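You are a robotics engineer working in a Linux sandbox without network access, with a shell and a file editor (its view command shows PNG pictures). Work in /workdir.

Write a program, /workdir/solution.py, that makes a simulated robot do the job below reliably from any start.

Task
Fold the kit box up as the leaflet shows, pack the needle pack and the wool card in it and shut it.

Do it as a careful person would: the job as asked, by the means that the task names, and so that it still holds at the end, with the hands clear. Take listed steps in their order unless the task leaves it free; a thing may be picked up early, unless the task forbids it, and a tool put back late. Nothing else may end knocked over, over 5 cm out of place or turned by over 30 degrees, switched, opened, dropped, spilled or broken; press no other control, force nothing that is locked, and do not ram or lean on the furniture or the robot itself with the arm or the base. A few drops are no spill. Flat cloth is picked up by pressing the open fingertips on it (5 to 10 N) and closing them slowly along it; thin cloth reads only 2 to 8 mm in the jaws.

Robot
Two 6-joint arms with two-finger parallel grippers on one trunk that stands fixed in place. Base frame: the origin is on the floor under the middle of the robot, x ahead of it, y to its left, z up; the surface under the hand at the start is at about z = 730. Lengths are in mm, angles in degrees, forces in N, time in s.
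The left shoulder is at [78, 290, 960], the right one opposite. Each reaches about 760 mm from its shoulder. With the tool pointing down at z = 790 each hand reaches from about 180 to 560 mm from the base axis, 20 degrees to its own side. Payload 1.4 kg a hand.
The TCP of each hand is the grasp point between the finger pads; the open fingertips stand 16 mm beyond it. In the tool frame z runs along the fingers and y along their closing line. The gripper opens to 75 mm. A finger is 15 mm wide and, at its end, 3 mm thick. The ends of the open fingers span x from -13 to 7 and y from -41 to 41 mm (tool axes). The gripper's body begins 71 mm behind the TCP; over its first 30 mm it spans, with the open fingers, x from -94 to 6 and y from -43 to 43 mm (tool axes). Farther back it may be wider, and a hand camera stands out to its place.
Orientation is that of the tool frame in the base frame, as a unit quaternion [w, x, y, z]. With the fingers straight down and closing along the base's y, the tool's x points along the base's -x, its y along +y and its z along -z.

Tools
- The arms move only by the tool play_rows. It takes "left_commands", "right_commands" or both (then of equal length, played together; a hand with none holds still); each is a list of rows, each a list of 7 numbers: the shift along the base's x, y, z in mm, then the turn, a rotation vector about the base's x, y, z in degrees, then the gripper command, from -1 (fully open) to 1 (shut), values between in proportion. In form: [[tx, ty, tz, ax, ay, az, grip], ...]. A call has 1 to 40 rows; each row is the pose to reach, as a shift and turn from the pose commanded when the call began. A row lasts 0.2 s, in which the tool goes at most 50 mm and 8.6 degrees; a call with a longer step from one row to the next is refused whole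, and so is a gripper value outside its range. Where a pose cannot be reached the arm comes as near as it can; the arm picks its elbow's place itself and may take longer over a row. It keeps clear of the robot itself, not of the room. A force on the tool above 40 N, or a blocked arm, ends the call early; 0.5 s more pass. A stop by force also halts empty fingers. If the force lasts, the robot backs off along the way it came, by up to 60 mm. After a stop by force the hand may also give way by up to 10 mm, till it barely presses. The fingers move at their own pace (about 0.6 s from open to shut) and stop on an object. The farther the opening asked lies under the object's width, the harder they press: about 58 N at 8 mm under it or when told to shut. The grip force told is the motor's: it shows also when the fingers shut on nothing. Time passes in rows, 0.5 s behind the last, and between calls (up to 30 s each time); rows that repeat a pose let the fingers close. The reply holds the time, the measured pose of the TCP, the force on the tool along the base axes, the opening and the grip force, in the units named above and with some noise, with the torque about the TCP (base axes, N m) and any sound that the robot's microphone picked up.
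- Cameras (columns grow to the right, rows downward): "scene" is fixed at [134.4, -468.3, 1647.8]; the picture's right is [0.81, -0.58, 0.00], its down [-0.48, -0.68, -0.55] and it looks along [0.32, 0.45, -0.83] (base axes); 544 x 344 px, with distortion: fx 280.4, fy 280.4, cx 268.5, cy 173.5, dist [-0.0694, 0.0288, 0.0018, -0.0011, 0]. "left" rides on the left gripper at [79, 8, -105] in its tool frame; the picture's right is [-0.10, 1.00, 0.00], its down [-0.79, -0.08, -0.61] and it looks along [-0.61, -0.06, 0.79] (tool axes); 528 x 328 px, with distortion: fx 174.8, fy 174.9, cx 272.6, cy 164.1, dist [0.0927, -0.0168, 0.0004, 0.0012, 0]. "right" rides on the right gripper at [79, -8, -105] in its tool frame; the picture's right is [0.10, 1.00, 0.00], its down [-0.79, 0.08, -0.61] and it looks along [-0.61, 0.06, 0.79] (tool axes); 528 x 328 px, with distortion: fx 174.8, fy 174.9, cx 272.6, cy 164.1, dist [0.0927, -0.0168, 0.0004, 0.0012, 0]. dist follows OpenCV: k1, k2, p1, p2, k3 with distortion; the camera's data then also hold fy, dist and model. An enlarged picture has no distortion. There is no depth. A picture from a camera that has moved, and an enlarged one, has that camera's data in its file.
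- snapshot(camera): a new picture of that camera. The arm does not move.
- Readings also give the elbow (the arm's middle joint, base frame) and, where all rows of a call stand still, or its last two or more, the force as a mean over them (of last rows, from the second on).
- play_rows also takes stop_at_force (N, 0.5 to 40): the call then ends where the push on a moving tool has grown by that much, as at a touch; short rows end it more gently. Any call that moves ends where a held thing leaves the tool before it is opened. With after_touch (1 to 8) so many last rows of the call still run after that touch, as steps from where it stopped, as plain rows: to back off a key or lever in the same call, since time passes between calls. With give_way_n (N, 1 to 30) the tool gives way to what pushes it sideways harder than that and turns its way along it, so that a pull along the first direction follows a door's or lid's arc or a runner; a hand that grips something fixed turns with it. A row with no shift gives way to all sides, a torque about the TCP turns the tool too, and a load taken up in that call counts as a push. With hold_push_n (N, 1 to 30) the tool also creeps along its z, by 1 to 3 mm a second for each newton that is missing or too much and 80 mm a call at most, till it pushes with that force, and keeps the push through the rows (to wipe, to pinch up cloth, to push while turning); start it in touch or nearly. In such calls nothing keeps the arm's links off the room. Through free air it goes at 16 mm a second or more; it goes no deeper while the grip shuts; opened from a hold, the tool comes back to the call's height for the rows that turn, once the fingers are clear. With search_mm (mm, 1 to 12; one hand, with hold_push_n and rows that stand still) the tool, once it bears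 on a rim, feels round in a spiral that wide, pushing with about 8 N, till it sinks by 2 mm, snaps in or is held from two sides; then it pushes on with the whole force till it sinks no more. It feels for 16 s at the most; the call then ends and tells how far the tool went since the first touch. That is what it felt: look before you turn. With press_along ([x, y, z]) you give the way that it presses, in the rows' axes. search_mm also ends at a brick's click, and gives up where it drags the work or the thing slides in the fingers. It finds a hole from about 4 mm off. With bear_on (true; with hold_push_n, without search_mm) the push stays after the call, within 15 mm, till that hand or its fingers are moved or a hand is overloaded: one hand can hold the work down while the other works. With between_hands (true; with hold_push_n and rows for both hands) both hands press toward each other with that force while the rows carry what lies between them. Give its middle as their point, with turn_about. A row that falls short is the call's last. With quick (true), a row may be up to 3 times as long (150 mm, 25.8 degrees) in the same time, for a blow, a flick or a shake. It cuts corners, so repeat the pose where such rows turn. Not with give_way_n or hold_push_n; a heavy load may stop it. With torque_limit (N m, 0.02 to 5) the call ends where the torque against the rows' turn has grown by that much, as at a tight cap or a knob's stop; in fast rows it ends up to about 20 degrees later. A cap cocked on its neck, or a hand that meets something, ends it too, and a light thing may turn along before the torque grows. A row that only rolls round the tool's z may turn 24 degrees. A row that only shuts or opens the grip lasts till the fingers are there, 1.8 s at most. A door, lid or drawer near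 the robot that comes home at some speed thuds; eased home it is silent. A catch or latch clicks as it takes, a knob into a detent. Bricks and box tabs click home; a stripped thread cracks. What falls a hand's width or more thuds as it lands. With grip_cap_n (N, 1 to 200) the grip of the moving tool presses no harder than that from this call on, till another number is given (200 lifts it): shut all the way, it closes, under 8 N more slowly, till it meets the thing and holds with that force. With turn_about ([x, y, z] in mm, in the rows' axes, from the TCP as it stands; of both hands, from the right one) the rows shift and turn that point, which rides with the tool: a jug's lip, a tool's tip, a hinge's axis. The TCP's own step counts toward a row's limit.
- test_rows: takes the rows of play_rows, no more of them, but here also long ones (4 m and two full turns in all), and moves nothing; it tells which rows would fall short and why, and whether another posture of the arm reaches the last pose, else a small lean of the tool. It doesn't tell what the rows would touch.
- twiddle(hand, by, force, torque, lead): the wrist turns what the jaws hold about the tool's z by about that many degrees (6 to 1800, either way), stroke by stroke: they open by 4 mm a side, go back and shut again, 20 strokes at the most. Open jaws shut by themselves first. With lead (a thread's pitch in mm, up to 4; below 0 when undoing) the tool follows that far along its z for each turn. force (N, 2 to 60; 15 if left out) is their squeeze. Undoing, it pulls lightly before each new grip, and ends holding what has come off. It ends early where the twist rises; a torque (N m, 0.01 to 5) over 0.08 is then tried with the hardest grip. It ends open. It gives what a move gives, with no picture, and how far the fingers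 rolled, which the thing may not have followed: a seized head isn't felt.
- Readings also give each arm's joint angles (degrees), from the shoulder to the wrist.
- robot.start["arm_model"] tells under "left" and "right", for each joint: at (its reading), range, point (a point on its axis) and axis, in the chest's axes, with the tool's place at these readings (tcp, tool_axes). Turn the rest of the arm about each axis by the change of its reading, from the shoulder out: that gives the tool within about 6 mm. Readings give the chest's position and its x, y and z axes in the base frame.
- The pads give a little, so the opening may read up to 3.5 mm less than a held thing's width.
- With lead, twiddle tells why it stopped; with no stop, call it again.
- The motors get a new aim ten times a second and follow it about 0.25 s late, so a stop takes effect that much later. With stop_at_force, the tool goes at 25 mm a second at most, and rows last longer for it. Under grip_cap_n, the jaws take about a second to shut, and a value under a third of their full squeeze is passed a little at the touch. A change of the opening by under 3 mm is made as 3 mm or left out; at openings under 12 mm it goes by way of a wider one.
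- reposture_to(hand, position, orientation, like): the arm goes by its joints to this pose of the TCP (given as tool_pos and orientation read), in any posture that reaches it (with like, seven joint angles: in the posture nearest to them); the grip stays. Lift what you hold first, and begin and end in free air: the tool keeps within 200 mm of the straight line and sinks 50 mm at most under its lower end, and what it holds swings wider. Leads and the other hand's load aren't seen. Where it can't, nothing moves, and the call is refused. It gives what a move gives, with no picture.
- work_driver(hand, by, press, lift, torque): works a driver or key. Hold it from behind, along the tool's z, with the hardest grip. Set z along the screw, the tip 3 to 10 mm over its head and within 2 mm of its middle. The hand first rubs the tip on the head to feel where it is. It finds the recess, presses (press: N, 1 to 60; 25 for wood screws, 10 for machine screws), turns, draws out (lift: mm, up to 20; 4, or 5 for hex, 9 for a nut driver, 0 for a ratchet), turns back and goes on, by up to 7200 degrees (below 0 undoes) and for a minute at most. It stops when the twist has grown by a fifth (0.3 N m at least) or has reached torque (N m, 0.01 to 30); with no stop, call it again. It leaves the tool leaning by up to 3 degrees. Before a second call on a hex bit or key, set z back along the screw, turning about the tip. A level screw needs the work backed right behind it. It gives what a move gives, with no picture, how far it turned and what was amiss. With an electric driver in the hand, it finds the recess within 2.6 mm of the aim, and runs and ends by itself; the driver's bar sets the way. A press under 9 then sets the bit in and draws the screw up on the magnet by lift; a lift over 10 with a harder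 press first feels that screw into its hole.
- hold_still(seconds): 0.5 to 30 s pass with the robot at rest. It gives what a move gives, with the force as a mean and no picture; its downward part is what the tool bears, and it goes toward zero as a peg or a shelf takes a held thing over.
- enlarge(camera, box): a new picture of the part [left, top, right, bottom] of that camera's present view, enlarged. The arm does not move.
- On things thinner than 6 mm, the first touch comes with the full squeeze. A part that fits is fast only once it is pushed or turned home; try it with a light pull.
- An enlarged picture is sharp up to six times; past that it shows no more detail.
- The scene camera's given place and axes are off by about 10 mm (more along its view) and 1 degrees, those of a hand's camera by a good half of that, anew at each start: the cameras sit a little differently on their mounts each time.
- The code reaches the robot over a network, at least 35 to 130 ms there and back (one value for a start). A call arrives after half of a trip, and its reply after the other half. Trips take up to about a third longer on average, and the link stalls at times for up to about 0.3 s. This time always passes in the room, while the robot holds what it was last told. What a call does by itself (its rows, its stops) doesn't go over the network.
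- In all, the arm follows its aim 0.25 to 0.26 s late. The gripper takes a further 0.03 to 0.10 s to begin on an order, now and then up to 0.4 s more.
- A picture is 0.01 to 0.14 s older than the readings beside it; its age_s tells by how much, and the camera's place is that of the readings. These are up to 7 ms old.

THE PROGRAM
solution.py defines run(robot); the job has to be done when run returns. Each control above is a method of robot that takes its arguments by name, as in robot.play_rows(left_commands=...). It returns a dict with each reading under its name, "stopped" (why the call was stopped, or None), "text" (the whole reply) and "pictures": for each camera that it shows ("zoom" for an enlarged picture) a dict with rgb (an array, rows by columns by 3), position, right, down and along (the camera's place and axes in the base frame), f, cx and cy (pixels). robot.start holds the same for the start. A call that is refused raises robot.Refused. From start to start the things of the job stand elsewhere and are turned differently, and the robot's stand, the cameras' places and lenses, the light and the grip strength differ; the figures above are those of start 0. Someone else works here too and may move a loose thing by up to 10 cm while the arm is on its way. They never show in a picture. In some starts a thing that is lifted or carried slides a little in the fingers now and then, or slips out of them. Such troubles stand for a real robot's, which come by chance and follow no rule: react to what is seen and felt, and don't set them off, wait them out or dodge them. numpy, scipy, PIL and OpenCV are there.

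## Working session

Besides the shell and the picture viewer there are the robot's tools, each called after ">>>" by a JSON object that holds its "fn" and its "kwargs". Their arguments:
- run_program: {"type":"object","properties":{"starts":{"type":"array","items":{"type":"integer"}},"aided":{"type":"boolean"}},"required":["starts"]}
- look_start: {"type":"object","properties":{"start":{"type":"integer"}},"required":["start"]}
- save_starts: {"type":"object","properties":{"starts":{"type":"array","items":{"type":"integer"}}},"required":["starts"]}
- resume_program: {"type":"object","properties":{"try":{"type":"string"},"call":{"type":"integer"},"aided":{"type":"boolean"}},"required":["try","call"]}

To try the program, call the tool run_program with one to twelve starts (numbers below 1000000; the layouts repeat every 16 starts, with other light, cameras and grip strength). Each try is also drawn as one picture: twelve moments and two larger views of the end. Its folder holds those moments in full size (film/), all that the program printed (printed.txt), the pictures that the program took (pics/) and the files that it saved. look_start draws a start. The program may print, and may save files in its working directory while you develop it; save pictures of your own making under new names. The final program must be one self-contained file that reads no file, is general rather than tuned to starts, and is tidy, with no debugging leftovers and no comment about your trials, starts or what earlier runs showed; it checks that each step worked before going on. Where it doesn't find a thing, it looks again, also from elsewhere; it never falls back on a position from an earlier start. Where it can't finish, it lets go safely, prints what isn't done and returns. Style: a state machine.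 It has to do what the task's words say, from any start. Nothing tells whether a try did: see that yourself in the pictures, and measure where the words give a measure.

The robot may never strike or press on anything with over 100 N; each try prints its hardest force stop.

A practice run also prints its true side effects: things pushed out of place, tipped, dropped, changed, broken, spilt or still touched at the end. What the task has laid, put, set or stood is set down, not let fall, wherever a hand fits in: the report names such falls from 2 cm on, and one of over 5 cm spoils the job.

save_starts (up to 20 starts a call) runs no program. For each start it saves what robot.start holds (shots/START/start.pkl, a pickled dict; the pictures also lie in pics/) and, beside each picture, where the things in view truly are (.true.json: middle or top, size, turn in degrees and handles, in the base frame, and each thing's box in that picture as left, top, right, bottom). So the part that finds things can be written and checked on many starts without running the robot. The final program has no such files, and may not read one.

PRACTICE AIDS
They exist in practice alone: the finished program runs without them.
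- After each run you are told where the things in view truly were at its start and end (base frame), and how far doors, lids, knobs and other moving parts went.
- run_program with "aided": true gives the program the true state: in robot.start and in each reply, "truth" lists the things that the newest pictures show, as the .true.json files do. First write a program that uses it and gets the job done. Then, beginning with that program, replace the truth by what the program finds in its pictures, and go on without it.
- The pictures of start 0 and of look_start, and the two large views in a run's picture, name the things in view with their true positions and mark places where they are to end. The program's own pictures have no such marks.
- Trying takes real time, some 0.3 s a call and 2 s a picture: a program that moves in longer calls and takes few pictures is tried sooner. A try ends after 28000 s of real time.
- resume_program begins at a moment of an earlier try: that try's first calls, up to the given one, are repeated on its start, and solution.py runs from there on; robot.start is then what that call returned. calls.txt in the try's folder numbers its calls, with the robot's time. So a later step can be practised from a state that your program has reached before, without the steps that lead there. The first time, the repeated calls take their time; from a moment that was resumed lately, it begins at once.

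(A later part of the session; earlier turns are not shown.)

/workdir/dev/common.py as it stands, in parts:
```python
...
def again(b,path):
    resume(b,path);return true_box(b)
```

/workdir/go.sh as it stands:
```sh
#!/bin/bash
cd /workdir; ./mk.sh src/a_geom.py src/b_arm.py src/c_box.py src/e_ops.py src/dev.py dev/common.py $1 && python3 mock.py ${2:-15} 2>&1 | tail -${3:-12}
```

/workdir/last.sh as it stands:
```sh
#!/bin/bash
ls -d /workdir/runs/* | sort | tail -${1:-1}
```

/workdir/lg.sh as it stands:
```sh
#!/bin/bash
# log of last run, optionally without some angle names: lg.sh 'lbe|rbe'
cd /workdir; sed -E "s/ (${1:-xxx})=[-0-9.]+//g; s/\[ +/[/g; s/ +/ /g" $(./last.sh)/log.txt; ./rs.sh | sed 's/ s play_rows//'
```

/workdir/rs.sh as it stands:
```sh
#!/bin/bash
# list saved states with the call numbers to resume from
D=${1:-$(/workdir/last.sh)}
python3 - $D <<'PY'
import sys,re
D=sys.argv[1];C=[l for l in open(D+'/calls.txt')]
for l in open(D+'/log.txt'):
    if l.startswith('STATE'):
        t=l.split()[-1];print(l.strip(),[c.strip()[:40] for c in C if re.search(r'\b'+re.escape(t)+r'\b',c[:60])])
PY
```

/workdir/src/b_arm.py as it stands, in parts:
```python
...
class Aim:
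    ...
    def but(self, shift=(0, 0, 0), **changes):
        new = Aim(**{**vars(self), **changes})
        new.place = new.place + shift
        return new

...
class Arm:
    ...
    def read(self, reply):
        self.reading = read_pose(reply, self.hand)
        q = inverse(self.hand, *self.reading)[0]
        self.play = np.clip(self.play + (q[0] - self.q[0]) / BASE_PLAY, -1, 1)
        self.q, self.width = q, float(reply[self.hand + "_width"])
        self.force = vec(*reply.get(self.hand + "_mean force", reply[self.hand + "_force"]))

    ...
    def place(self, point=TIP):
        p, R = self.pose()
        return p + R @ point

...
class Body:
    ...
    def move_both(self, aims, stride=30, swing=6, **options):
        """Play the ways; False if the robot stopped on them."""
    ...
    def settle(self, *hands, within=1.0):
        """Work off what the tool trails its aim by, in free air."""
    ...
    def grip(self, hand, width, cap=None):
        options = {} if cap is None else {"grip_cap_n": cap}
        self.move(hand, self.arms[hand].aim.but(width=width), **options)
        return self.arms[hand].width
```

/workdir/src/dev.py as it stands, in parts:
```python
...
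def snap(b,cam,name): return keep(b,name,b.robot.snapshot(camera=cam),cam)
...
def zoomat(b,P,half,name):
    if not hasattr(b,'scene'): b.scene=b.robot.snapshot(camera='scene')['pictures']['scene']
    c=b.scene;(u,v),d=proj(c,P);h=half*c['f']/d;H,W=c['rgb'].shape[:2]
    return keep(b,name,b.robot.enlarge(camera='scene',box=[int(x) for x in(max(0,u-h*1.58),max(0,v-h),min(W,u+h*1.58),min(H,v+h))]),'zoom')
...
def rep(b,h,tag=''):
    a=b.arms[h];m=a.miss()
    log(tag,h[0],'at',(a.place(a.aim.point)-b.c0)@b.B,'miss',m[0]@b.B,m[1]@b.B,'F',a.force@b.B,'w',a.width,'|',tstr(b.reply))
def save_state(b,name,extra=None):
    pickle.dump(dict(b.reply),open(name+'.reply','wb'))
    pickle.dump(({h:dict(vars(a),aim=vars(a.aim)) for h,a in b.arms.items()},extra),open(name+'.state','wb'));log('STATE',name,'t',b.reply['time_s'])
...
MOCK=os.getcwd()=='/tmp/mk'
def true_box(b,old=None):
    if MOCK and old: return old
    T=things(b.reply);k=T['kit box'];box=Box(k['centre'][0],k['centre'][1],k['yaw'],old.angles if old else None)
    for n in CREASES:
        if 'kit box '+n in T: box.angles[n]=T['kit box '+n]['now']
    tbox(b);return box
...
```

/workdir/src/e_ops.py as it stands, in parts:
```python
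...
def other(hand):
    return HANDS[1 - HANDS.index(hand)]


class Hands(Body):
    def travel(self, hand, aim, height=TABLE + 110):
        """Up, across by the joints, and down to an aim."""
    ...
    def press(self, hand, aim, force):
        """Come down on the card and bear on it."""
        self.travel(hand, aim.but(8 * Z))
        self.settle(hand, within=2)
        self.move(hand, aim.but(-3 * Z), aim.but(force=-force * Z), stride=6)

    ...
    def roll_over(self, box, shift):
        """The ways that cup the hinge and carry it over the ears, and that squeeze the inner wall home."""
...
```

```bash
cd /workdir && cat src/e_ops.py
```

```text
# ---------------------------------------------------------------- handling the card

def fingertip(R, toward, width):
    """The tool point at the end of the pad of the finger that lies toward a direction."""
    return vec(0, np.sign(R[:, 1] @ toward) * width / 2, 16)


def leaning(camera_side, lean, toward=None):
    """The tool pointing down, with its wrist leant toward a direction (by default the camera's side)."""
    toward = camera_side if toward is None else toward
    return turn(np.cross(Z, toward) * lean) @ tool_axes(-Z, camera_side)


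def astride(crease, roll, tilt, camera_side):
    """The tool with its jaws across a crease, leant out over the flap by roll and along the crease by tilt."""
    along = np.cross(Z, crease.out)
    return turn(along * roll) @ leaning(along * np.sign(along @ camera_side), tilt)


def lowest(R, width):
    """The lowest corner of the fingertips."""
    return min((vec(x, y, 16) for x in (-6, 6) for y in (-width / 2 - 3, width / 2 + 3)), key=lambda p: R[2] @ p)


def bulk(hand, aim):
    """Balls (x, y, z, radius) that cover the hand and the forearm."""
    half = aim.width / 2
    tool = [(x, side * y, z, radius) for side in (1, -1) for x, y, z, radius in (
        (0, half + 2, 10, 7), (-10, half + 4, -12, 16), (-14, half + 10, -48, 22), (-50, half + 10, -48, 22),
        (-18, 25, -86, 30), (-70, 25, -86, 32))]
    tool = vec(*tool, (-44, 0, -125, 38), (79, 0, -105, 25), (40, 0, -100, 12))
    tool[:, :3] = aim.tcp + tool[:, :3] @ aim.R.T
    _, elbow, wrist, centre = forward(hand, inverse(hand, aim.tcp, aim.R)[0])[2]
    return vec(*tool, (*centre, 70), (*wrist, 68), *[(*(wrist + (elbow - wrist) * t), 50) for t in (0.3, 0.6, 1)])


def gap(one, two):
    return np.min(np.linalg.norm(one[:, None, :3] - two[:, :3], axis=2) - one[:, None, 3] - two[:, 3])


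def other(hand):
    return HANDS[1 - HANDS.index(hand)]


class Hands(Body):
    def travel(self, hand, aim, height=TABLE + 110):
        """Up, across by the joints, and down to an aim."""
        arm = self.arms[hand]
        arm.trim[:] = 0
        here = arm.aim.about(aim.point).but(force=(0, 0, 0))
        start, end = (a.but(Z * max(0, height - a.place[2])) for a in (here, aim))
        q0, q1 = arm.joints(start)[0], arm.joints(end)[0]
        way = [start]
        for t in np.linspace(0, 1, int(abs(q1 - q0).max() / 12) + 2)[1:-1]:
            step = Aim(*arm.true_pose(q0 + (q1 - q0) * t, 0, arm.errors), aim.width, np.zeros(3)).about(aim.point)
            way.append(step.but(Z * max(0, min(start.place[2], end.place[2]) - step.place[2])))
        self.move(hand, *way, end, aim, stride=40, swing=7)

    def press(self, hand, aim, force):
        """Come down on the card and bear on it."""
        self.travel(hand, aim.but(8 * Z))
        self.settle(hand, within=2)
        self.move(hand, aim.but(-3 * Z), aim.but(force=-force * Z), stride=6)

    def lift(self, hand, by=40):
        arm = self.arms[hand]
        self.move(hand, arm.aim.but(force=(0, 0, 0)), arm.aim.but(by * Z, force=(0, 0, 0)))

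    def best_hold(self, hand, places, work):
        """The way to bear on one of these places that keeps the hand farthest from the other one's work."""
        busy = np.vstack([bulk(other(hand), aim) for aim in work])
        home = np.degrees(np.arctan2(*(arm_foot(hand) - places[0])[1::-1]))
        options = []
        for place in places:
            for side in range(-90, 91, 30):
                for lean in (0, 15, 30):
                    R = leaning(heading(home + side), lean)
                    aim = Aim(place, R, 0, vec(6 * (lean > 0), 0, 16))
                    room = self.arms[hand].room([aim, aim.but(90 * Z)])
                    if room > 8:
                        options.append((min(gap(bulk(hand, aim), busy), 60) + 0.3 * min(room, 30), aim))
        score, aim = max(options, key=lambda option: option[0])
        log('hold', hand, round(score), (aim.place - self.c0) @ self.B, aim.R[:, 2])
        return aim

    def prise(self, hand, crease, side, tilt, start, roll, wait=1):
        """Pinch a low flap between its edge and its crease, and roll it up. True if it came along."""
        arm = self.arms[hand]
        inward, corner = -crease.out, vec(6 * np.sign(tilt), 0, 0)
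        span = crease.length * cosd(start) + 6
        R = astride(crease, 3, tilt, side)
        inner = Aim(crease.point + 8 * inward + CARD / 2 * Z, R, span + 10, fingertip(R, inward, span + 10) + corner)
        self.travel(hand, inner.but(6 * Z), TABLE + 25 + crease.length * sind(start))
        self.settle(hand, within=1.2)
        self.move(hand, inner.but(-3 * Z), inner.but(force=-2 * Z), stride=6)
        self.move(hand, arm.aim.about(TIP + corner).but(width=span, force=-2 * Z), grip_cap_n=16)
        pivot = arm.aim.about(fingertip(R, inward, span - 4) + corner).but(force=-24 * Z)
        self.move(hand, pivot.about(TIP + corner))
        before = self.grip(hand, 0)
        self.move(hand, pivot.but(R=astride(crease, -roll, tilt, side), width=0))
        self.take(self.robot.hold_still(seconds=wait))
        rep(self, hand, f'rolled from {before}')
        held = arm.width > before - 10
        self.move(hand, arm.aim.but(force=-3 * Z), arm.aim.but(6 * Z, force=(0, 0, 0), width=OPEN))
        self.move(hand, inner.but(45 * Z, width=OPEN))
        return held

    def along_flap(self, crease, side, tilt, angle, depth, width=0, force=(0, 0, 0)):
        return Aim(crease.at(angle, crease.length - depth), astride(crease, 90 - angle, tilt, side), width,
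                   TIP + vec(6 * np.sign(tilt), 0, 0), force)

    def seize(self, hand, crease, side, tilt, start, slope, depth=22):
        """Take a flap by its faces, which turns it to the slope of the fingers. Gives how deep it is held."""
        arm = self.arms[hand]
        edge = crease.at(start, crease.length) - CARD / 2 * crease.normal(start)
        along, across = crease.radial(slope), crease.normal(slope)
        reach = (edge - crease.point) @ along
        overlap = min(max(depth - crease.length + reach, 15), (edge[2] - TABLE - 2) / sind(slope))
        half = overlap * np.tan(np.radians(slope - start)) / 2
        first = self.along_flap(crease, side, tilt, slope, depth).but(
            place=edge - overlap * along + half * across, width=2 * abs(half) + 22)
        self.travel(hand, first.but((overlap + 8) * along), edge[2] + 15)
        self.settle(hand, within=2)
        self.move(hand, first, stride=12)
        self.settle(hand, within=1.2)
        self.grip(hand, 0, cap=20)
        rep(self, hand, 'closed')
        depth = overlap
        if arm.width < 5:
            depth = crease.length - (arm.place(first.point)[2] - crease.point[2]) / sind(slope)
            depth = np.clip(depth, overlap - 4, overlap + 12)
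        self.move(hand, self.along_flap(crease, side, tilt, slope, depth), stride=10, grip_cap_n=200)
        rep(self, hand, f'seized {depth:.0f}')
        return depth

    def twist(self, hand, crease, side, tilt, depth, start, end, force=2):
        angles = np.linspace(start, end, int(abs(end - start) / 6) + 2)[1:]
        self.move(hand, *[self.along_flap(crease, side, tilt, angle, depth, force=-force * Z) for angle in angles])
        rep(self, hand, f'twisted {end}')

    def let_go(self, hand, width=30, by=45):
        arm = self.arms[hand]
        self.move(hand, arm.aim.but(force=(0, 0, 0), width=width))
        self.move(hand, arm.aim.but(-by * arm.aim.R[:, 2]))
        log('  free', tstr(self.reply))

    def wait(self, seconds):
        while seconds > 0:
            self.take(self.robot.hold_still(seconds=min(seconds, 30)))
            seconds -= 30

    def ear_way(self, hand, box, name, end=146):
        """The poses that take an ear from above and turn it in, with the camera on the side that suits the arm."""
        side, start = PANELS[name][0], box.angles[name]
        box = box.but({side: np.clip(box.angles[side], 80, 87)})
        crease, axis = box.crease(name), box.crease(side).radial(box.angles[side])
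        ways = []
        for ahead in range(0, 61, 10):
            for facing, radius in ((-1, 31), (1, 45)):
                way = [Aim(crease.at(angle, radius) + 6 * axis, tool_axes(-axis, facing * crease.radial(angle)), 0)
                       for angle in np.linspace(start + ahead, end, 16)]
                aside = max(0, crease.length * sind(ahead) - 22)
                ways.append([way[0].but(-aside * crease.normal(start + ahead), width=min(40 + ahead, OPEN))] + way)
        return max(ways, key=lambda way: min(self.arms[hand].room(way), 4))

    def fold_ear(self, hand, way, wait):
        self.travel(hand, way[0].but(-28 * way[0].R[:, 2]), TABLE + 75)
        self.settle(hand, within=2)
        self.move(hand, way[0], stride=14)
        self.move(hand, way[1].but(width=12))
        self.grip(hand, 0, cap=30)
        rep(self, hand, 'ear closed')
        self.move(hand, *way[1:], swing=8)
        self.wait(wait)
        rep(self, hand, 'ear in')
        turned = [np.linalg.norm(rotvec(aim.R @ way[-1].R.T)) for aim in way]
        self.move(hand, *[aim for aim, angle in zip(way[::-1], turned[::-1]) if angle < 63], swing=8)
        self.let_go(hand, 20, 35)

    def follow(self, hand, flaps, side, tilt, depth, force=2):
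        self.move(hand, *[self.along_flap(flap, side, tilt, flap.angle, depth, force=-force * Z) for flap in flaps])
        rep(self, hand, f'followed {flaps[-1].angle:.0f}')

    def pull_way(self, box, shift, depth, slope):
        """Holding the inner wall, draw the front wall up against the ears."""
        way, start = [], box.angles["front wall"]
        for t in np.linspace(0, 1, 13)[1:]:
            angle = start + (90 - start) * t
            folded = box.but({"front wall": angle})
            inner = folded.flap("inner wall", shift)
            R = astride(inner, (90 - slope) * (1 - t) - 10 * t, 0, -box.away)
            wall = folded.flap("front wall")
            way.append(Aim(inner.point, R, 0, TIP + (inner.length - depth) * Z,
                           (0.5 + 4.3 * t) * wall.normal(angle) - 3.5 * (1 - t) * wall.radial(angle)))
        return way

    def roll_over(self, box, shift):
        """The ways that cup the hinge and carry it over the ears, and that squeeze the inner wall home."""
        rest, slope = box.angles["front wall"], box.flap("inner wall").angle
        inward, way = box.back, []

        def touches(front, total, low, high):
            folded = box.but({"front wall": front, "wall top": 10, "inner wall": total - front - 10})
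            wall, inner = folded.flap("front wall", shift), folded.flap("inner wall", shift)
            return (wall.at(front, low) - CARD / 2 * wall.normal(front),
                    inner.at(total, high) - CARD / 2 * inner.normal(total), inner)

        for t in np.linspace(0, 1, 7):
            total = slope + (152 - slope) * t
            _, touch, inner = touches(rest + (60 - rest) * t, total, 0, 28 + 3 * t)
            R = astride(inner, 45, 0, -box.away)
            way.append(Aim(touch, R, 42, fingertip(R, inward, 44), 1.8 * t * inner.normal(total)))
        for front, push in ((68, 2), (76, 3.3), (84, 4.5)):
            touch, _, inner = touches(front, 165, 36, 0)
            way.append(Aim(touch, R, 42, fingertip(R, -inward, 42), push * inward - 1.5 * Z))
        squeeze = []
        for front, total, push, down in ((84, 180, 4, 3), (84, 200, 4.6, 3.5), (84, 220, 5.2, 3.5), (85, 240, 5.8, 3),
                                         (86, 255, 6.2, 2)):
            back, touch, inner = touches(front, total, 34, 28)
            across = touch - back
            lean = max(0, np.degrees(np.arctan2(across[2], across @ inward)))
            squeeze.append(Aim((back + touch) / 2, astride(inner, lean, 0, -box.away), np.linalg.norm(across),
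                               force=push * inward - down * Z))
        return way, squeeze

    def sweep_way(self, flap, side, end, depth=11):
        """With the back of the shut fingers, turn a standing flap over by its edge, then by its face."""
        R, way = astride(flap, 0, 0, side), []
        for angle in np.linspace(flap.angle, end, 14):
            if angle < 90:
                point, radius = fingertip(R, -flap.out, 10) - depth * Z, flap.length
            else:
                point, radius = fingertip(R, -flap.out, 7), flap.length - depth
            moment = min(4 * (angle - flap.angle), 35 + 1.65 * angle)
            way.append(Aim(flap.at(angle, radius) - CARD / 2 * flap.normal(angle), R, 0, point,
                           moment / radius * flap.normal(angle)))
        return way
```

```bash
cd /workdir && cat src/a_geom.py src/b_arm.py
```

```text
import cv2
import numpy as np
from scipy.ndimage import map_coordinates
from scipy.optimize import least_squares
from scipy.spatial.transform import Rotation

X, Y, Z = np.eye(3)
DOWN = np.diag([-1.0, 1.0, -1.0])
TABLE = 730.0
HANDS = ("left", "right")


class Trouble(Exception):
    """A step cannot be done or has not worked."""


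# ---------------------------------------------------------------- geometry

def vec(*values):
    return np.array(values, float)


def unit(v):
    return np.asarray(v, float) / np.linalg.norm(v)


def turn(rotvec):
    """Rotation matrix of a rotation vector in degrees."""
    x, y, z = np.radians(rotvec)
    angle = np.sqrt(x * x + y * y + z * z)
    if angle < 1e-12:
        return np.eye(3)
    k = np.array([[0, -z, y], [z, 0, -x], [-y, x, 0]]) / angle
    return np.eye(3) + np.sin(angle) * k + (1 - np.cos(angle)) * k @ k


def rotvec(R):
    return np.degrees(Rotation.from_matrix(R).as_rotvec())


def tool_axes(along, camera_side):
    """Tool orientation with the fingers along one direction and the camera's side toward another."""
    z = unit(along)
    x = unit(camera_side - z * (camera_side @ z))
    return np.column_stack([x, np.cross(z, x), z])


def cosd(angle):
    return np.cos(np.radians(angle))


def sind(angle):
    return np.sin(np.radians(angle))


def heading(angle):
    return vec(np.cos(np.radians(angle)), np.sin(np.radians(angle)), 0)


def wrapped(angle):
    return (angle + 180) % 360 - 180


# ---------------------------------------------------------------- arm kinematics

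JOINT_RANGE = vec([-148, 173], [-88, 118], [2, 175], [-88, 88], [2, 178], [-118, 118])
UPPER_ARM, FOREARM, FOREARM_BEND, WRIST_LINK = 264.0, 252.24, 13.76, 73.5
WRIST_IN_TOOL = vec(-44, 0, -166.5)
STIFFNESS = vec(70, 68, 68, 9.6, 9.6, 9.6)          # N m per radian
FRICTION_LAG = vec(0.15, 0.65, 0.55, 0.4, 0.38, 0.35)  # degrees
BASE_PLAY = 0.13                                   # degrees, in the first joint


def arm_foot(hand):
    return vec(60, 300 if hand == "left" else -300, 960)


def forward(hand, q):
    """Tool pose and the points shoulder, elbow, first and second wrist joint."""
    sign = -1 if hand == "left" else 1
    out = heading(sign * q[0])

    def link(angle):
        return out * np.sin(np.radians(angle)) + Z * np.cos(np.radians(angle))

    pitch = q[1] + q[2] + q[3]
    shoulder = arm_foot(hand) + 20 * out
    elbow = shoulder + UPPER_ARM * link(q[1])
    wrist = elbow + FOREARM * link(q[1] + q[2] - FOREARM_BEND)
    centre = wrist + WRIST_LINK * link(pitch)
    axis = link(pitch - 90)
    R = np.column_stack([-axis, vec(-out[1], out[0], 0), link(pitch)])
    R = turn(axis * sign * (90 - q[4])) @ R @ turn(Z * sign * q[5])
    return centre - R @ WRIST_IN_TOOL, R, (shoulder, elbow, wrist, centre)


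def inverse(hand, p, R):
    """Joint angles for a tool pose, and the room left to the nearest limit (degrees or mm)."""
    sign = -1 if hand == "left" else 1
    centre = p + R @ WRIST_IN_TOOL - arm_foot(hand)
    swing = np.degrees(np.arctan2(centre[1], centre[0]))
    out = heading(swing)

    def link(angle):
        return out * np.sin(np.radians(angle)) + Z * np.cos(np.radians(angle))

    z = R[:, 2]
    pitch = np.degrees(np.arctan2(z @ out, z[2])) % 360
    wrist = centre - WRIST_LINK * link(pitch) - 20 * out
    reach = np.linalg.norm(wrist)
    bend = np.arccos(np.clip((reach ** 2 - UPPER_ARM ** 2 - FOREARM ** 2) / (2 * UPPER_ARM * FOREARM), -1, 1))
    q2 = np.degrees(np.arctan2(wrist @ out, wrist[2])
                    - np.arctan2(FOREARM * np.sin(bend), UPPER_ARM + FOREARM * np.cos(bend)))
    q3 = np.degrees(bend) + FOREARM_BEND
    axis = link(pitch - 90)
    side = np.degrees(np.arctan2(np.cross(link(pitch), z) @ axis, link(pitch) @ z))
    roll = (turn(axis * side) @ np.column_stack([-axis, vec(-out[1], out[0], 0), link(pitch)])).T @ R
    q = vec(sign * swing, q2, q3, pitch - q2 - q3, 90 - sign * side,
            sign * np.degrees(np.arctan2(roll[1, 0], roll[0, 0])))
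    return q, min(np.min(q - JOINT_RANGE[:, 0]), np.min(JOINT_RANGE[:, 1] - q), UPPER_ARM + FOREARM - reach)


def torques(hand, q, point, force):
    """Joint torques (N m) with which a point of the tool exerts a force."""
    def place(angles):
        p, R, _ = forward(hand, angles)
        return p + R @ point

    here = place(q)
    return vec(*[(place(q + 0.01 * e) - here) @ force for e in np.eye(6)]) / np.radians(0.01) / 1000


def read_pose(reply, hand):
    w, x, y, z = reply[hand + "_orientation"]
    return vec(*reply[hand + "_tool_pos"]), Rotation.from_quat([x, y, z, w]).as_matrix()


# ---------------------------------------------------------------- motion

TIP = vec(0, 0, 16)
OPEN = 75.0


class Aim:
    """A true pose for one point of the tool, an opening, and a force to exert with that point."""

    def __init__(self, place, R, width=None, point=TIP, force=(0, 0, 0)):
        self.place, self.R, self.width = np.asarray(place, float), R, width
        self.point, self.force = np.asarray(point, float), np.asarray(force, float)

    @property
    def tcp(self):
        return self.place - self.R @ self.point

    def but(self, shift=(0, 0, 0), **changes):
        new = Aim(**{**vars(self), **changes})
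        new.place = new.place + shift
        return new

    def about(self, point):
        return self.but(place=self.tcp + self.R @ point, point=point)

    def steps_to(self, goal, stride, swing):
        start = self.about(goal.point)
        rotation = rotvec(goal.R @ start.R.T)
        count = int(np.ceil(max(np.linalg.norm(goal.place - start.place) / stride, np.linalg.norm(rotation) / swing,
                                np.linalg.norm(goal.force - start.force) / 5, 1e-6)))
        width = start.width if goal.width is None else goal.width
        return [Aim(start.place + (goal.place - start.place) * t, turn(rotation * t) @ start.R, width, goal.point,
                    start.force + (goal.force - start.force) * t) for t in np.arange(1, count + 1) / count]


class Arm:
    """One arm: how its readings relate to the truth, and what it was last told."""

    def __init__(self, hand, reply):
        self.hand = hand
        self.errors = np.zeros(18)   # joint zeros, the foot's shift and turn, the camera's shift and turn
        self.command = read_pose(reply, hand)
        self.q = inverse(hand, *self.command)[0]
        self.play = 0.0
        self.drift = np.zeros(6)
        self.trim = np.zeros(6)
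        self.read(reply)
        self.aim = Aim(*self.pose(), self.width, np.zeros(3))

    def read(self, reply):
        self.reading = read_pose(reply, self.hand)
        q = inverse(self.hand, *self.reading)[0]
        self.play = np.clip(self.play + (q[0] - self.q[0]) / BASE_PLAY, -1, 1)
        self.q, self.width = q, float(reply[self.hand + "_width"])
        self.force = vec(*reply.get(self.hand + "_mean force", reply[self.hand + "_force"]))

    def true_pose(self, q, play, errors):
        p, R, _ = forward(self.hand, q + errors[:6] - BASE_PLAY * play * np.eye(6)[0])
        foot, tilt = arm_foot(self.hand), turn(errors[9:12])
        return foot + errors[6:9] + tilt @ (p - foot), tilt @ R

    def pose(self):
        return self.true_pose(self.q, self.play, self.errors)

    def place(self, point=TIP):
        p, R = self.pose()
        return p + R @ point

    def joints(self, aim):
        foot, tilt = arm_foot(self.hand), turn(self.errors[9:12])
        q, room = inverse(self.hand, foot + tilt.T @ (aim.tcp - foot - self.errors[6:9]), tilt.T @ aim.R)
        q = q - self.errors[:6]
        return q, min(room, np.min(q - JOINT_RANGE[:, 0]), np.min(JOINT_RANGE[:, 1] - q))

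    def room(self, aims):
        return min(self.joints(aim)[1] for aim in aims)

    def path(self, aims, stride=30, swing=6):
        steps = [self.aim]
        for aim in aims:
            steps += steps[-1].steps_to(aim, stride, swing)
        return steps[1:]

    def order(self, aim):
        """The pose to command so that friction and the soft joints leave the tool at the aim."""
        q = self.joints(aim)[0]
        self.drift = np.clip(self.drift + (q - self.joints(self.aim)[0]) / 0.15, -1, 1)
        self.aim = aim
        lead = FRICTION_LAG * self.drift + self.trim
        lead[0] += BASE_PLAY * self.drift[0]
        if aim.force.any():
            lead += np.degrees(torques(self.hand, q, aim.point, aim.force) / STIFFNESS)
        return forward(self.hand, q + lead)[:2]

    def miss(self):
        p, R = self.pose()
        return self.aim.place - p - R @ self.aim.point, rotvec(self.aim.R @ R.T)

    def correct(self):
        lag = self.joints(self.aim)[0] - self.q
        lag[0] += BASE_PLAY * self.play
        off = abs(lag) > vec(0.07, 0.08, 0.1, 0.2, 0.2, 0.3)
        self.drift[off] = np.sign(lag[off])
        self.trim[off] = np.clip(self.trim + lag, -2.5, 2.5)[off]


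class Body:
    """Both arms, moved along true poses."""

    def __init__(self, robot):
        self.robot = robot
        self.arms = {hand: Arm(hand, robot.start) for hand in HANDS}
        self.reply = robot.start

    def take(self, reply):
        self.reply = reply
        for arm in self.arms.values():
            arm.read(reply)
        return reply

    def move(self, hand, *aims, **options):
        return self.move_both({hand: aims}, **options)

    def move_both(self, aims, stride=30, swing=6, **options):
        """Play the ways; False if the robot stopped on them."""
        paths = {hand: self.arms[hand].path(way, stride, swing) for hand, way in aims.items()}
        for hand, path in paths.items():
            if self.arms[hand].room(path) < 0.5:
                log([(a.place, self.arms[hand].joints(a)[0]) for a in path if self.arms[hand].room([a]) < .5][0])
                raise Trouble(f"the {hand} hand cannot reach a pose that it needs")
        count = max(map(len, paths.values()))
        for first in range(0, count, 20):
            if not self.play({hand: [path[min(i, len(path) - 1)] for i in range(first, min(first + 20, count))]
                              for hand, path in paths.items()}, options):
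                return False
        return True

    def play(self, paths, options):
        arms = [self.arms[hand] for hand in paths]
        poses = [[arm.command for arm in arms]]
        rows = {arm.hand + "_commands": [] for arm in arms}
        for aims in zip(*paths.values()):
            goals = [arm.order(aim) for arm, aim in zip(arms, aims)]
            steps = [(p - p0, rotvec(R @ R0.T)) for (p0, R0), (p, R) in zip(poses[-1], goals)]
            parts = 1 + int(max(max(np.linalg.norm(d) / 48, np.linalg.norm(r) / 8.4) for d, r in steps))
            for t in np.arange(1, parts + 1) / parts:
                for arm, (p0, R0), (d, r) in zip(arms, poses[-1], steps):
                    row = [*(p0 + d * t - arm.command[0]), *rotvec(turn(r * t) @ R0 @ arm.command[1].T),
                           np.clip(1 - 2 * arm.aim.width / OPEN, -1, 1)]
                    rows[arm.hand + "_commands"].append([float(v) for v in row])
            poses.append(goals)
        reply = self.take(self.robot.play_rows(**rows, **options))
        short = "approached as far as" in reply["text"]
        for arm, goal in zip(arms, poses[-1]):
            arm.command = goal
            if reply["stopped"] or short:
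                arm.command = arm.reading
                arm.aim = Aim(*arm.pose(), arm.aim.width, np.zeros(3))
                arm.drift[:] = arm.trim[:] = 0
        return not (reply["stopped"] or short)

    def settle(self, *hands, within=1.0):
        """Work off what the tool trails its aim by, in free air."""
        for _ in range(4):
            late = [self.arms[hand] for hand in hands
                    if any(np.linalg.norm(m) > within * k for m, k in zip(self.arms[hand].miss(), (1, 0.8)))]
            if not late:
                return
            for arm in late:
                arm.correct()
            self.play({arm.hand: [arm.aim] for arm in late}, {})

    def grip(self, hand, width, cap=None):
        options = {} if cap is None else {"grip_cap_n": cap}
        self.move(hand, self.arms[hand].aim.but(width=width), **options)
        return self.arms[hand].width
```

```bash
cd /workdir && cat src/dev.py dev/common.py dev/e21.py
```

```text
import pickle,os
from PIL import Image
np.set_printoptions(precision=1,suppress=True,linewidth=220)
_LOG=open('log.txt','w')
def log(*a): print(*a,file=_LOG,flush=True)
def things(r):
    t=r.get('truth',[]);t=t['things'] if isinstance(t,dict) else t
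    return {x['name']:x for x in t}
def tstr(r):
    T=things(r);k=T.get('kit box',{})
    return f"{[int(x) for x in k.get('centre',[])]} {k.get('yaw')} t{k.get('tilt')} "+' '.join(''.join(w[0] for w in n.split()[2:])+'='+str(x['now']) for n,x in sorted(T.items()) if 'now' in x and abs(x['now'])>2.5)
_take=Body.take
def take(s,r):
    odd=[l for l in r['text'].split('\n') if l and not l.startswith(('time_s','left_','right_','chest ','left joints allow','right joints allow','taken','stops so far'))]
    if odd or r.get('stopped'): log('NOTE',r.get('stopped'),[o[:150] for o in odd if not o.startswith('stopped')])
    if getattr(s,'strict',True) and 'approached as far' in r['text']: raise Trouble('short')
    return _take(s,r)
Body.take=take
def keep(b,name,r,key):
    p=r['pictures'][key];Image.fromarray(p['rgb']).save(name+'.png')
    pickle.dump({'pic':p,'truth':r.get('truth'),'arms':{h:dict(vars(a),aim=None) for h,a in b.arms.items()}},open(name+'.pkl','wb'));b.seen=r;return r
def snap(b,cam,name): return keep(b,name,b.robot.snapshot(camera=cam),cam)
def proj(c,P):
    Q=(np.asarray(P,float)-c['position'])@np.array([c['right'],c['down'],c['along']]).T
    return Q[:2]/Q[2]*c['f']+[c['cx'],c['cy']],Q[2]
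def zoomat(b,P,half,name):
    if not hasattr(b,'scene'): b.scene=b.robot.snapshot(camera='scene')['pictures']['scene']
    c=b.scene;(u,v),d=proj(c,P);h=half*c['f']/d;H,W=c['rgb'].shape[:2]
    return keep(b,name,b.robot.enlarge(camera='scene',box=[int(x) for x in(max(0,u-h*1.58),max(0,v-h),min(W,u+h*1.58),min(H,v+h))]),'zoom')
def tbox(b,r=None):
    k=things(r or b.reply).get('kit box')
    if k: b.c0=vec(*k['centre'][:2],TABLE);b.B=turn(Z*k['yaw'])
def rep(b,h,tag=''):
    a=b.arms[h];m=a.miss()
    log(tag,h[0],'at',(a.place(a.aim.point)-b.c0)@b.B,'miss',m[0]@b.B,m[1]@b.B,'F',a.force@b.B,'w',a.width,'|',tstr(b.reply))
def save_state(b,name,extra=None):
    pickle.dump(dict(b.reply),open(name+'.reply','wb'))
    pickle.dump(({h:dict(vars(a),aim=vars(a.aim)) for h,a in b.arms.items()},extra),open(name+'.state','wb'));log('STATE',name,'t',b.reply['time_s'])
def load_state(b,path):
    d,extra=pickle.load(open(path,'rb'))
    for h,v in d.items(): vars(b.arms[h]).update(v);b.arms[h].aim=Aim(**v['aim'])
    return extra
def resume(b,path):
    extra=load_state(b,'/workdir/runs/'+path+'.state');tbox(b,b.robot.start);return extra
MOCK=os.getcwd()=='/tmp/mk'
def true_box(b,old=None):
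    if MOCK and old: return old
    T=things(b.reply);k=T['kit box'];box=Box(k['centre'][0],k['centre'][1],k['yaw'],old.angles if old else None)
    for n in CREASES:
        if 'kit box '+n in T: box.angles[n]=T['kit box '+n]['now']
    tbox(b);return box
def start15(robot):
    b=Hands(robot);tbox(b,robot.start)
    C=pickle.load(open('/workdir/cal2.pkl','rb'))
    for h in HANDS: b.arms[h].errors=C['runs/009_start15/',h];b.arms[h].aim=Aim(*b.arms[h].pose(),75,np.zeros(3))
    return b
def exerted(arm):
    """force from joint deflection"""
    qc=inverse(arm.hand,*arm.command)[0];t=np.radians(qc-arm.q-FRICTION_LAG*arm.drift)*STIFFNESS
    J=np.array([torques(arm.hand,arm.q,arm.aim.point,e) for e in np.eye(3)]).T
    w=np.array([1,.4,.4,2,2,2.])
    return np.linalg.lstsq(J*w[:,None],t*w,rcond=None)[0]
def up(b,box,h,name,sh,side,tilt,rolls,slope):
    for r in rolls:
        for k in range(3):
            box=true_box(b,box);ok=b.prise(h,box.crease(name,sh),side,tilt,max(0,box.angles[name]),r);log(ok,tstr(b.reply))
            if ok or MOCK: break
        box.angles[name]=(box.angles[name]+r)*.4
    box=true_box(b,box);cr=box.crease(name,sh)
    return box,cr,b.seize(h,cr,side,tilt,box.angles[name],slope)

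def shift(b,box,h,name,goal,sh=30):
    box=true_box(b,box);a=box.angles[name];d=b.seize(h,box.crease(name,sh*box.back),box.back*(1 if h=='left' else -1),0,a,90)
    box=Box(*goal,box.angles)
    b.move(h,b.along_flap(box.crease(name,sh*box.back),box.back*(1 if h=='left' else -1),0,88,d),stride=15,swing=4);b.settle(h,within=2);b.let_go(h);return true_box(b,box)
def again(b,path):
    resume(b,path);return true_box(b)
def run(robot):
    b=Hands(robot);box=again(b,'037_start15/sides')
    for h,end,v in(('left','back',-140),('right','front',190)):
        box=true_box(b,box);names=[f'{s} {end} ear' for s in('left','right')]
        ways=[b.ear_way(h,box,n) for n in names];log([(b.arms[h].room(w),w[0].width) for w in ways])
        b.travel(h,ways[0][0].but(50*Z),TABLE+80)
        b.press(other(h),b.best_hold(other(h),[box.place(0,v,3)],ways[0]+ways[1]),10)
        for n in names:
            box=true_box(b,box);b.fold_ear(h,b.ear_way(h,box,n),5)
        b.lift(other(h),80)
    save_state(b,'ears')
    h='right';o='left';sh=-20*box.away;side=-box.away
    for r in(33,36):
        box=true_box(b,box);f=box.flap('inner wall',sh);ok=b.prise(h,f,side,0,max(f.angle,0),r);log(ok,tstr(b.reply))
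        if MOCK: box.angles['inner wall']=20
    box=true_box(b,box);f=box.flap('inner wall',sh);s=f.angle+30;way=b.pull_way(box,sh,20,s)
    b.press(o,b.best_hold(o,[box.place(x,45,3) for x in(-15,0,15)],way),15)
    d=b.seize(h,f,side,0,f.angle,s,20);way=b.pull_way(box,sh,d,s)
    for i in(0,4,8): b.move(h,*way[i:i+4],stride=12);rep(b,h,'pull')
    b.wait(4);b.move(h,*[w.but(force=w.force*k) for w,k in zip(way[10:5:-1],(.7,.5,.3,.1,0))]);rep(b,h,'eased')
    b.let_go(h,36);b.press(o,b.best_hold(o,[box.place(0,170,3)],way),15);save_state(b,'pulled')
    if MOCK: box=box.but({'front wall':50,'inner wall':20})
    box=true_box(b,box);carry,squeeze=b.roll_over(box,sh)
    b.travel(h,carry[0].but(-15*box.back));b.settle(h,within=2)
    b.move(h,*carry,stride=10);rep(b,h,'carry')
    for i in range(5):
        b.move(h,squeeze[i],stride=5,swing=4,grip_cap_n=20);rep(b,h,f'squeeze{i}')
    b.grip(h,0);rep(b,h,'shut');b.grip(h,0,cap=200);rep(b,h,'hard');save_state(b,'squeezed')
    zoomat(b,box.place(0,-60,30),100,'z0')
```

```bash
cd /workdir && ./lg.sh 'lbe|rbe' | tail -32; ls runs/038_start15 runs/038_start15/film; cat mock.py; cat mont.py
```

```text
ear in r at [-67.5 -42.4 35.8] miss [-3.4 -5.3 -0.9] [-0.9 0.8 0.6] F [0.9 2. 1.2] w 2.3 | [381, 11, 732] 1.0 t1 lfe=145.4 ls=86.0
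 free [380, 11, 732] 1.0 t0 lfe=83.6 ls=86.4
ear closed r at [112.9 -107.4 25.8] miss [5. -0.7 5.6] [-0. -0.5 -0.4] F [-0.4 -0. 0.5] w 2.3 | [379, 11, 732] 0.0 t0 rfe=-40.3 rs=85.1
ear in r at [61. -38.7 33.5] miss [3.3 2.6 2.6] [0.7 -0.5 -0.5] F [-1.3 -1.1 -1.1] w 2.3 | [377, 11, 734] 0.0 t0 lfe=83.6 rfe=144.7 rs=83.9
 free [377, 11, 732] 0.0 t0 lfe=83.6 rfe=83.0 rs=84.3
STATE ears t 429.0
rolled from 48.8 r at [-22.4 -134.5 -0.3] miss [2.4 0.7 3.4] [0.2 -0.7 0.7] F [-0.4 -0.8 25.9] w 45.2 | [377, 9, 732] 0.0 t0 iw=35.0 lfe=83.6 rfe=90.1
True [378, 15, 731] 1.0 t0 iw=14.5 lfe=83.6 rfe=84.6
rolled from 46.5 r at [-20. -132.2 -0.9] miss [-0. -1.3 3.6] [-0.4 -0.1 0.1] F [-1.2 -1.2 26.6] w 44.6 | [378, 15, 732] 1.0 t0 iw=51.6 lfe=83.6 rfe=104.0
True [379, 25, 732] 3.0 t0 iw=25.0 lfe=83.6 rfe=84.6
hold left 28 [-15. 45. 3.] [0.2 -0.5 -0.9]
closed r at [-20. -155.4 24.3] miss [-0. -10. -14.1] [-3.7 0.1 0. ] F [0.4 -0.6 1.5] w 2.3 | [378, 25, 731] 3.0 t0 iw=45.0 lfe=83.6 ls=86.3 rfe=84.5 rs=91.8 wt=4.5
seized 20 r at [-20.4 -151.3 27.9] miss [0.4 1.3 -3.7] [-0.2 0. 0.3] F [0.9 -3.7 1.8] w 2.3 | [378, 25, 731] 3.0 t0 iw=46.4 lfe=83.6 ls=86.3 rfe=84.5 rs=91.8 wt=7.7
pull r at [-20.8 -126.7 29.7] miss [0.8 0.7 0.7] [-0.3 0.3 0.3] F [-1.3 -3.5 -2.2] w 2.3 | [378, 26, 731] 2.0 t0 fw=23.7 iw=38.3 lfe=83.6 ls=86.3 rfe=85.0 rs=90.4 wt=7.9
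pull r at [-20.8 -102. 54.8] miss [0.8 -2.8 -3.1] [-0.9 0.4 0.3] F [-1.5 -4.4 -0.7] w 2.3 | [378, 26, 731] 2.0 t0 fw=59.3 iw=23.2 lfe=85.4 ls=85.9 rfe=87.3 rs=89.1
pull r at [-20.8 -70.6 62.7] miss [0.8 -5.2 -3.2] [-1.5 0.7 0.2] F [-0.2 -6.1 0.3] w 2.3 | [378, 26, 731] 2.0 t0 fw=90.5 iw=10.8 lfe=90.2 ls=85.9 rfe=90.1 rs=89.1
eased r at [-20.4 -111. 49.4] miss [0.4 -0.2 -1.9] [-0.2 0.9 0.1] F [0.3 0.6 0.5] w 2.3 | [377, 27, 731] 2.0 t0 fw=49.4 iw=29.5 lfe=84.9 ls=85.9 rfe=86.4 rs=89.1
 free [377, 27, 731] 2.0 t0 fw=49.4 iw=25.8 lfe=84.9 ls=85.9 rfe=86.4 rs=89.1
hold left 69 [0. 170. 3.] [0.1 -0.3 -1. ]
STATE pulled t 504.0
carry r at [-24.6 -86.3 36.2] miss [4.6 4.9 0.9] [0.1 -1.2 0.5] F [-1.2 -7.7 3.4] w 41.9 | [363, 47, 733] 2.0 t1 fw=90.8 iw=33.3 lfe=96.7 ls=85.8 rfe=97.5 wt=9.9
squeeze0 r at [-24.1 -71. 49.2] miss [4.1 3.9 -1.3] [-0. -1.5 0.2] F [-1.1 -7.6 5.2] w 37.6 | [363, 49, 731] 2.0 t0 fw=90.8 iw=33.3 lfe=96.7 ls=85.7 rfe=97.7 wt=9.6
squeeze1 r at [-23.7 -67.8 52.3] miss [3.7 0.2 -9.2] [-1.9 -1.9 -0. ] F [-1.5 -9.4 10.6] w 31.4 | [363, 49, 731] 2.0 t0 fw=91.2 iw=40.2 lfe=103.5 ls=85.5 rfe=106.6 wt=15.5
squeeze2 r at [-23.9 -64.2 55.7] miss [3.9 -5.6 -16.9] [-3. -1.4 0. ] F [-2.7 -9.4 10.8] w 23.4 | [363, 49, 731] 2.0 t0 fw=91.2 iw=41.3 lfe=103.6 ls=85.3 rfe=107.4 wt=22.7
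squeeze3 r at [-23.6 -58.5 55.9] miss [3.7 -14.2 -20.4] [-4. -0.9 0.2] F [-2.5 -7.4 10.3] w 17.2 | [363, 49, 731] 2.0 t0 fw=91.2 iw=41.3 lfe=102.6 ls=85.3 rfe=106.9 wt=44.1
squeeze4 r at [-23.5 -54.7 56.1] miss [3.5 -20.5 -22.1] [-5. -0.9 -0.2] F [-2.6 -5.9 10.4] w 8.9 | [363, 49, 731] 2.0 t0 fw=91.1 iw=41.0 lfe=100.0 ls=85.2 rfe=104.0 wt=46.0
shut r at [-23. -51.1 57. ] miss [3. -24.1 -23. ] [-5.3 -0.7 -0. ] F [-2.5 -5.4 10.7] w 0.0 | [363, 49, 731] 2.0 t0 fw=90.9 iw=36.2 lfe=97.8 ls=85.2 rfe=101.2 wt=46.1
hard r at [-22.9 -51. 57. ] miss [2.9 -24.1 -23. ] [-5.3 -0.7 -0.1] F [-2.3 -6. 10.2] w 0.0 | [363, 49, 731] 2.0 t0 fw=90.9 iw=36.2 lfe=97.8 ls=85.2 rfe=101.2 wt=46.1
STATE squeezed t 517.3
STATE ears t 429.0 ['212 429.0']
STATE pulled t 504.0 ['258 504.0']
STATE squeezed t 517.3 ['267 517.3']
runs/038_start15:
calls.txt
ears.reply
ears.state
film
film.png
log.txt
pics
printed.txt
pulled.reply
pulled.state
solution.py
squeezed.reply
squeezed.state
z0.pkl
z0.png

runs/038_start15/film:
00_223s.png
01_235s.png
02_263s.png
03_280s.png
04_313s.png
05_331s.png
06_370s.png
07_390s.png
08_441s.png
09_466s.png
10_517s.png
11_517s.png
"""dry run of solution.py on an ideal arm: catches typos, reach and arm-arm problems. usage: mock.py start | mock.py run/state"""
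import sys,pickle,json,glob,os,copy,runpy,numpy as np
from scipy.spatial.transform import Rotation as Ro
os.makedirs('/tmp/mk',exist_ok=True);os.chdir('/tmp/mk')
G=runpy.run_path('/workdir/solution.py')
class Robot:
    class Refused(Exception): pass
    def __init__(s,a):
        if a.isdigit():
            s.start=pickle.load(open(f'/workdir/shots/{a}/start.pkl','rb'))
            T={}
            for f in glob.glob(f'/workdir/shots/{a}/pics/*.true.json'):
                t=json.load(open(f));T.update({x['name']:x for x in(t['things'] if isinstance(t,dict) else t)})
            s.start['truth']=list(T.values())
        else: s.start=pickle.load(open(f'/workdir/runs/{a}.reply','rb'))
        s.r=dict(s.start);s.r['text']='';s.r['stopped']=None;s.n=0;s.seen=set()
        s.pics=s.start.get('pictures') or pickle.load(open('/workdir/shots/15/start.pkl','rb'))['pictures']
    def play_rows(s,left_commands=None,right_commands=None,**k):
        s.n+=1;P={h:G['read_pose'](s.r,h) for h in G['HANDS']};C={'left':left_commands,'right':right_commands};Q=dict(P)
        for i in range(len(left_commands or right_commands)):
            for h,c in C.items():
                if c: Q[h]=(P[h][0]+c[i][:3],G['turn'](c[i][3:6])@P[h][1]);s.r[h+'_width']=(1-c[i][6])*37.5
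            B={h:G['bulk'](h,G['Aim'](*Q[h],s.r[h+'_width'],np.zeros(3))) for h in Q}
            g=G['gap'](B['left'],B['right']);line=[f.lineno for f in __import__('traceback').extract_stack() if f.name=='run'][-1]
            if g<0 and (line,'g') not in s.seen: print('call',s.n,'line',line,'arms gap',round(g));s.seen.add((line,'g'))
            for h in Q:
                c=B[h][15:17];d=np.hypot(np.maximum(c[:,0]-140,0),np.maximum(np.maximum(890-c[:,2],c[:,2]-930),0)).min()
                if d<85 and (line,h) not in s.seen: print('call',s.n,'line',line,h,'near body',round(d));s.seen.add((line,h))
                if (B[h][2:6,2]-B[h][2:6,3]*.6).min()<725 and (line,h,'t') not in s.seen: print('call',s.n,'line',line,h,'low');s.seen.add((line,h,'t'))
        for h in Q:
            x,y,z,w=Ro.from_matrix(Q[h][1]).as_quat();s.r[h+'_tool_pos']=list(Q[h][0]);s.r[h+'_orientation']=[w,x,y,z]
        return dict(s.r)
    def hold_still(s,**k): return dict(s.r)
    def snapshot(s,camera): return dict(s.r,pictures=s.pics)
    def enlarge(s,camera,box): return dict(s.r,pictures={'zoom':s.pics[camera]})
r=Robot(sys.argv[1]);G['run'](r);print('mock ok',r.n,'calls')
import sys
from PIL import Image
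def mont(files,out,cols=2,scale=1.0):
    ims=[Image.open(f).convert('RGB') for f in files]
    w=int(max(i.width for i in ims)*scale);h=int(max(i.height for i in ims)*scale)
    rows=(len(ims)+cols-1)//cols
    M=Image.new('RGB',(w*cols,h*rows))
    for k,i in enumerate(ims):
        M.paste(i.resize((int(i.width*scale),int(i.height*scale)),Image.LANCZOS),((k%cols)*w,(k//cols)*h))
    M.save(out)
if __name__=='__main__':
    mont(sys.argv[4:],sys.argv[1],int(sys.argv[2]),float(sys.argv[3]))
```

View /workdir/runs/038_start15/z0.png

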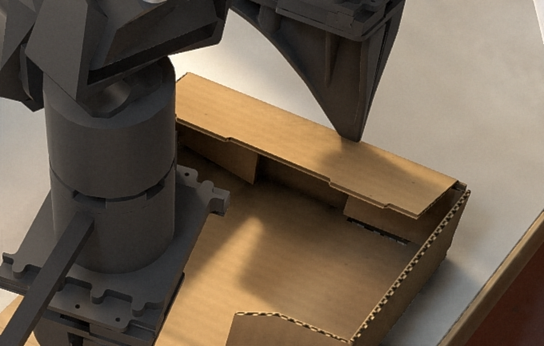

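```bash
cd /workdir && python3 - <<'E'
s=open('src/e_ops.py').read()
s=s.replace('''    def best_hold(self''','''    def work(self, hand, *aims, stride=10, swing=6, **options):
        """Move one hand while the other, which holds the box down, takes up its push."""
        hold, path = self.arms[other(hand)].aim, self.arms[hand].path(aims, stride, swing)
        counter = [hold.but(force=(*-0.7 * aim.force[:2], hold.force[2])) for aim in path]
        return self.move_both({hand: path, other(hand): counter}, stride=50, swing=9, **options)

    def best_hold(self''')
open('src/e_ops.py','w').write(s)
E
cat > dev/e22.py <<'E'
def run(robot):
    b=Hands(robot);box=again(b,'038_start15/pulled')
    h='right';o='left';sh=-20*box.away;side=-box.away
    if MOCK: box=box.but({'front wall':50,'inner wall':20})
    carry,squeeze=b.roll_over(box,sh)
    b.press(o,b.best_hold(o,[box.place(x,45,3) for x in(-15,0,15)],carry+squeeze),17)
    box=true_box(b,box);carry,squeeze=b.roll_over(box,sh)
    b.travel(h,carry[0].but(-15*box.back));b.settle(h,within=2)
    for i,j in((0,4),(4,7),(7,10)): b.work(h,*carry[i:j]);rep(b,h,'carry')
    save_state(b,'carried')
    for i in range(5):
        b.work(h,squeeze[i],stride=5,swing=4,grip_cap_n=20);rep(b,h,f'squeeze{i}')
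    b.grip(h,0);rep(b,h,'shut');b.grip(h,0,cap=200);rep(b,h,'hard');save_state(b,'squeezed')
    zoomat(b,box.place(0,-60,30),100,'z0');snap(b,'left','l0')
E
./go.sh dev/e22.py 038_start15/pulled
```

```text
call 18 line 754 arms gap -4
call 20 line 755 arms gap -8
mock ok 21 calls
```

>>> {"fn": "resume_program", "kwargs": {"try": "038_start15", "call": 258, "aided": true}}

```text
start 15: the program ran to its end; ended at 526 s after 18 calls; force stops 0; side effects: kit box is still touched; kit box inner is still touched; picture: runs/039_start15/film.png
truly, at the start (base frame, mm): kit box middle [443.0, 50.0, 731.0], turned -23.0 degrees; needle pack middle [490.0, -221.0, 740.0], turned -45.0 degrees; kit box inside top [443.0, 52.0, 733.0], turned -23.0 degrees; wool card middle [515.0, 435.0, 739.0], turned -1.0 degrees; kit box left back ear middle [379.0, 187.0, 731.0], turned to 0.0 degrees (shut 90.0, open 0.0); kit box left lid wing middle [427.0, 276.0, 731.0], turned to 0.0 degrees (shut 90.0, open 0.0); kit box back wall middle [482.0, 144.0, 731.0], turned to -0.0 degrees (shut 90.0, open 0.0); kit box left side middle [339.0, 93.0, 731.0], turned to -0.0 degrees (shut 90.0, open 0.0); kit box lid middle [520.0, 234.0, 731.0], turned to 0.0 degrees (shut 90.0, open 0.0); kit box left front ear middle [300.0, -1.0, 731.0], turned to -0.0 degrees (shut 90.0, open 0.0); kit box inner wall middle [381.0, -97.0, 731.0], turned to -0.0 degrees (shut 90.0, open 0.0); kit box wall top middle [392.0, -71.0, 731.0], turned to -0.0 degrees (shut 90.0, open 0.0); kit box front wall middle [403.0, -44.0, 731.0], turned to -0.0 degrees (shut 90.0, open 0.0); kit box lid flap middle [556.0, 319.0, 731.0], turned to 0.0 degrees (shut 90.0, open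 0.0); kit box right back ear middle [585.0, 100.0, 731.0], turned to 0.0 degrees (shut 90.0, open 0.0); kit box right lid wing middle [615.0, 197.0, 731.0], turned to 0.0 degrees (shut 90.0, open 0.0)
truly, at the end (base frame, mm): kit box middle [363.0, 41.0, 731.0], turned 1.0 degrees; needle pack middle [489.0, -231.0, 740.0], turned -39.0 degrees; kit box inside top [363.0, 42.0, 733.0], turned 1.0 degrees; wool card middle [515.0, 435.0, 739.0], turned -1.0 degrees; kit box wall top middle [364.0, -32.0, 784.0], turned to 59.4 degrees (shut 90.0, open 0.0); kit box inner wall middle [363.0, -4.0, 786.0], turned to 30.0 degrees (shut 90.0, open 0.0); kit box front wall middle [364.0, -36.0, 757.0], turned to 91.1 degrees (shut 90.0, open 0.0); kit box back wall middle [362.0, 143.0, 731.0], turned to 0.1 degrees (shut 90.0, open 0.0); kit box left front ear middle [304.0, -28.0, 759.0], turned to 101.2 degrees (shut 90.0, open 0.0); kit box right back ear middle [421.0, 118.0, 758.0], turned to 83.6 degrees (shut 90.0, open 0.0); kit box left back ear middle [301.0, 118.0, 759.0], turned to 79.6 degrees (shut 90.0, open 0.0); kit box right front ear middle [423.0, -24.0, 758.0], turned to 105.5 degrees (shut 90.0, open 0.0); kit box left side middle [274.0, 39.0, 757.0], turned to 85.2 degrees (shut 90.0, open 0.0); kit box right side middle [450.0, 42.0, 757.0], turned to 88.2 degrees (shut 90.0, open 0.0); kit box lid middle [360.0, 240.0, 732.0], turned to -0.1 degrees (shut 90.0, open 0.0); kit box left lid wing middle [259.0, 242.0, 732.0], turned to 0.2 degrees (shut 90.0, open 0.0)
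truly, parts that move: kit box left back ear turns from 90 (shut) to 0 (open) degrees: 0 at the start, -38.5 to 145.4 on the way, 79.6 at the end; kit box left lid wing turns from 90 (shut) to 0 (open) degrees: 0 at the start, 0 to 0.2 on the way, 0.2 at the end; kit box back wall turns from 90 (shut) to 0 (open) degrees: -0 at the start, -2.4 to 0.4 on the way, 0.1 at the end; kit box left side turns from 90 (shut) to 0 (open) degrees: -0 at the start, -0 to 96.3 on the way, 85.2 at the end; kit box lid turns from 90 (shut) to 0 (open) degrees: 0 at the start, -0.5 to 2 on the way, -0.1 at the end; kit box left front ear turns from 90 (shut) to 0 (open) degrees: -0 at the start, -38.3 to 145.4 on the way, 101.2 at the end; kit box inner wall turns from 90 (shut) to 0 (open) degrees: -0 at the start, -0 to 51.6 on the way, 30 at the end; kit box wall top turns from 90 (shut) to 0 (open) degrees: -0 at the start, -2.1 to 59.4 on the way, 59.4 at the end
```

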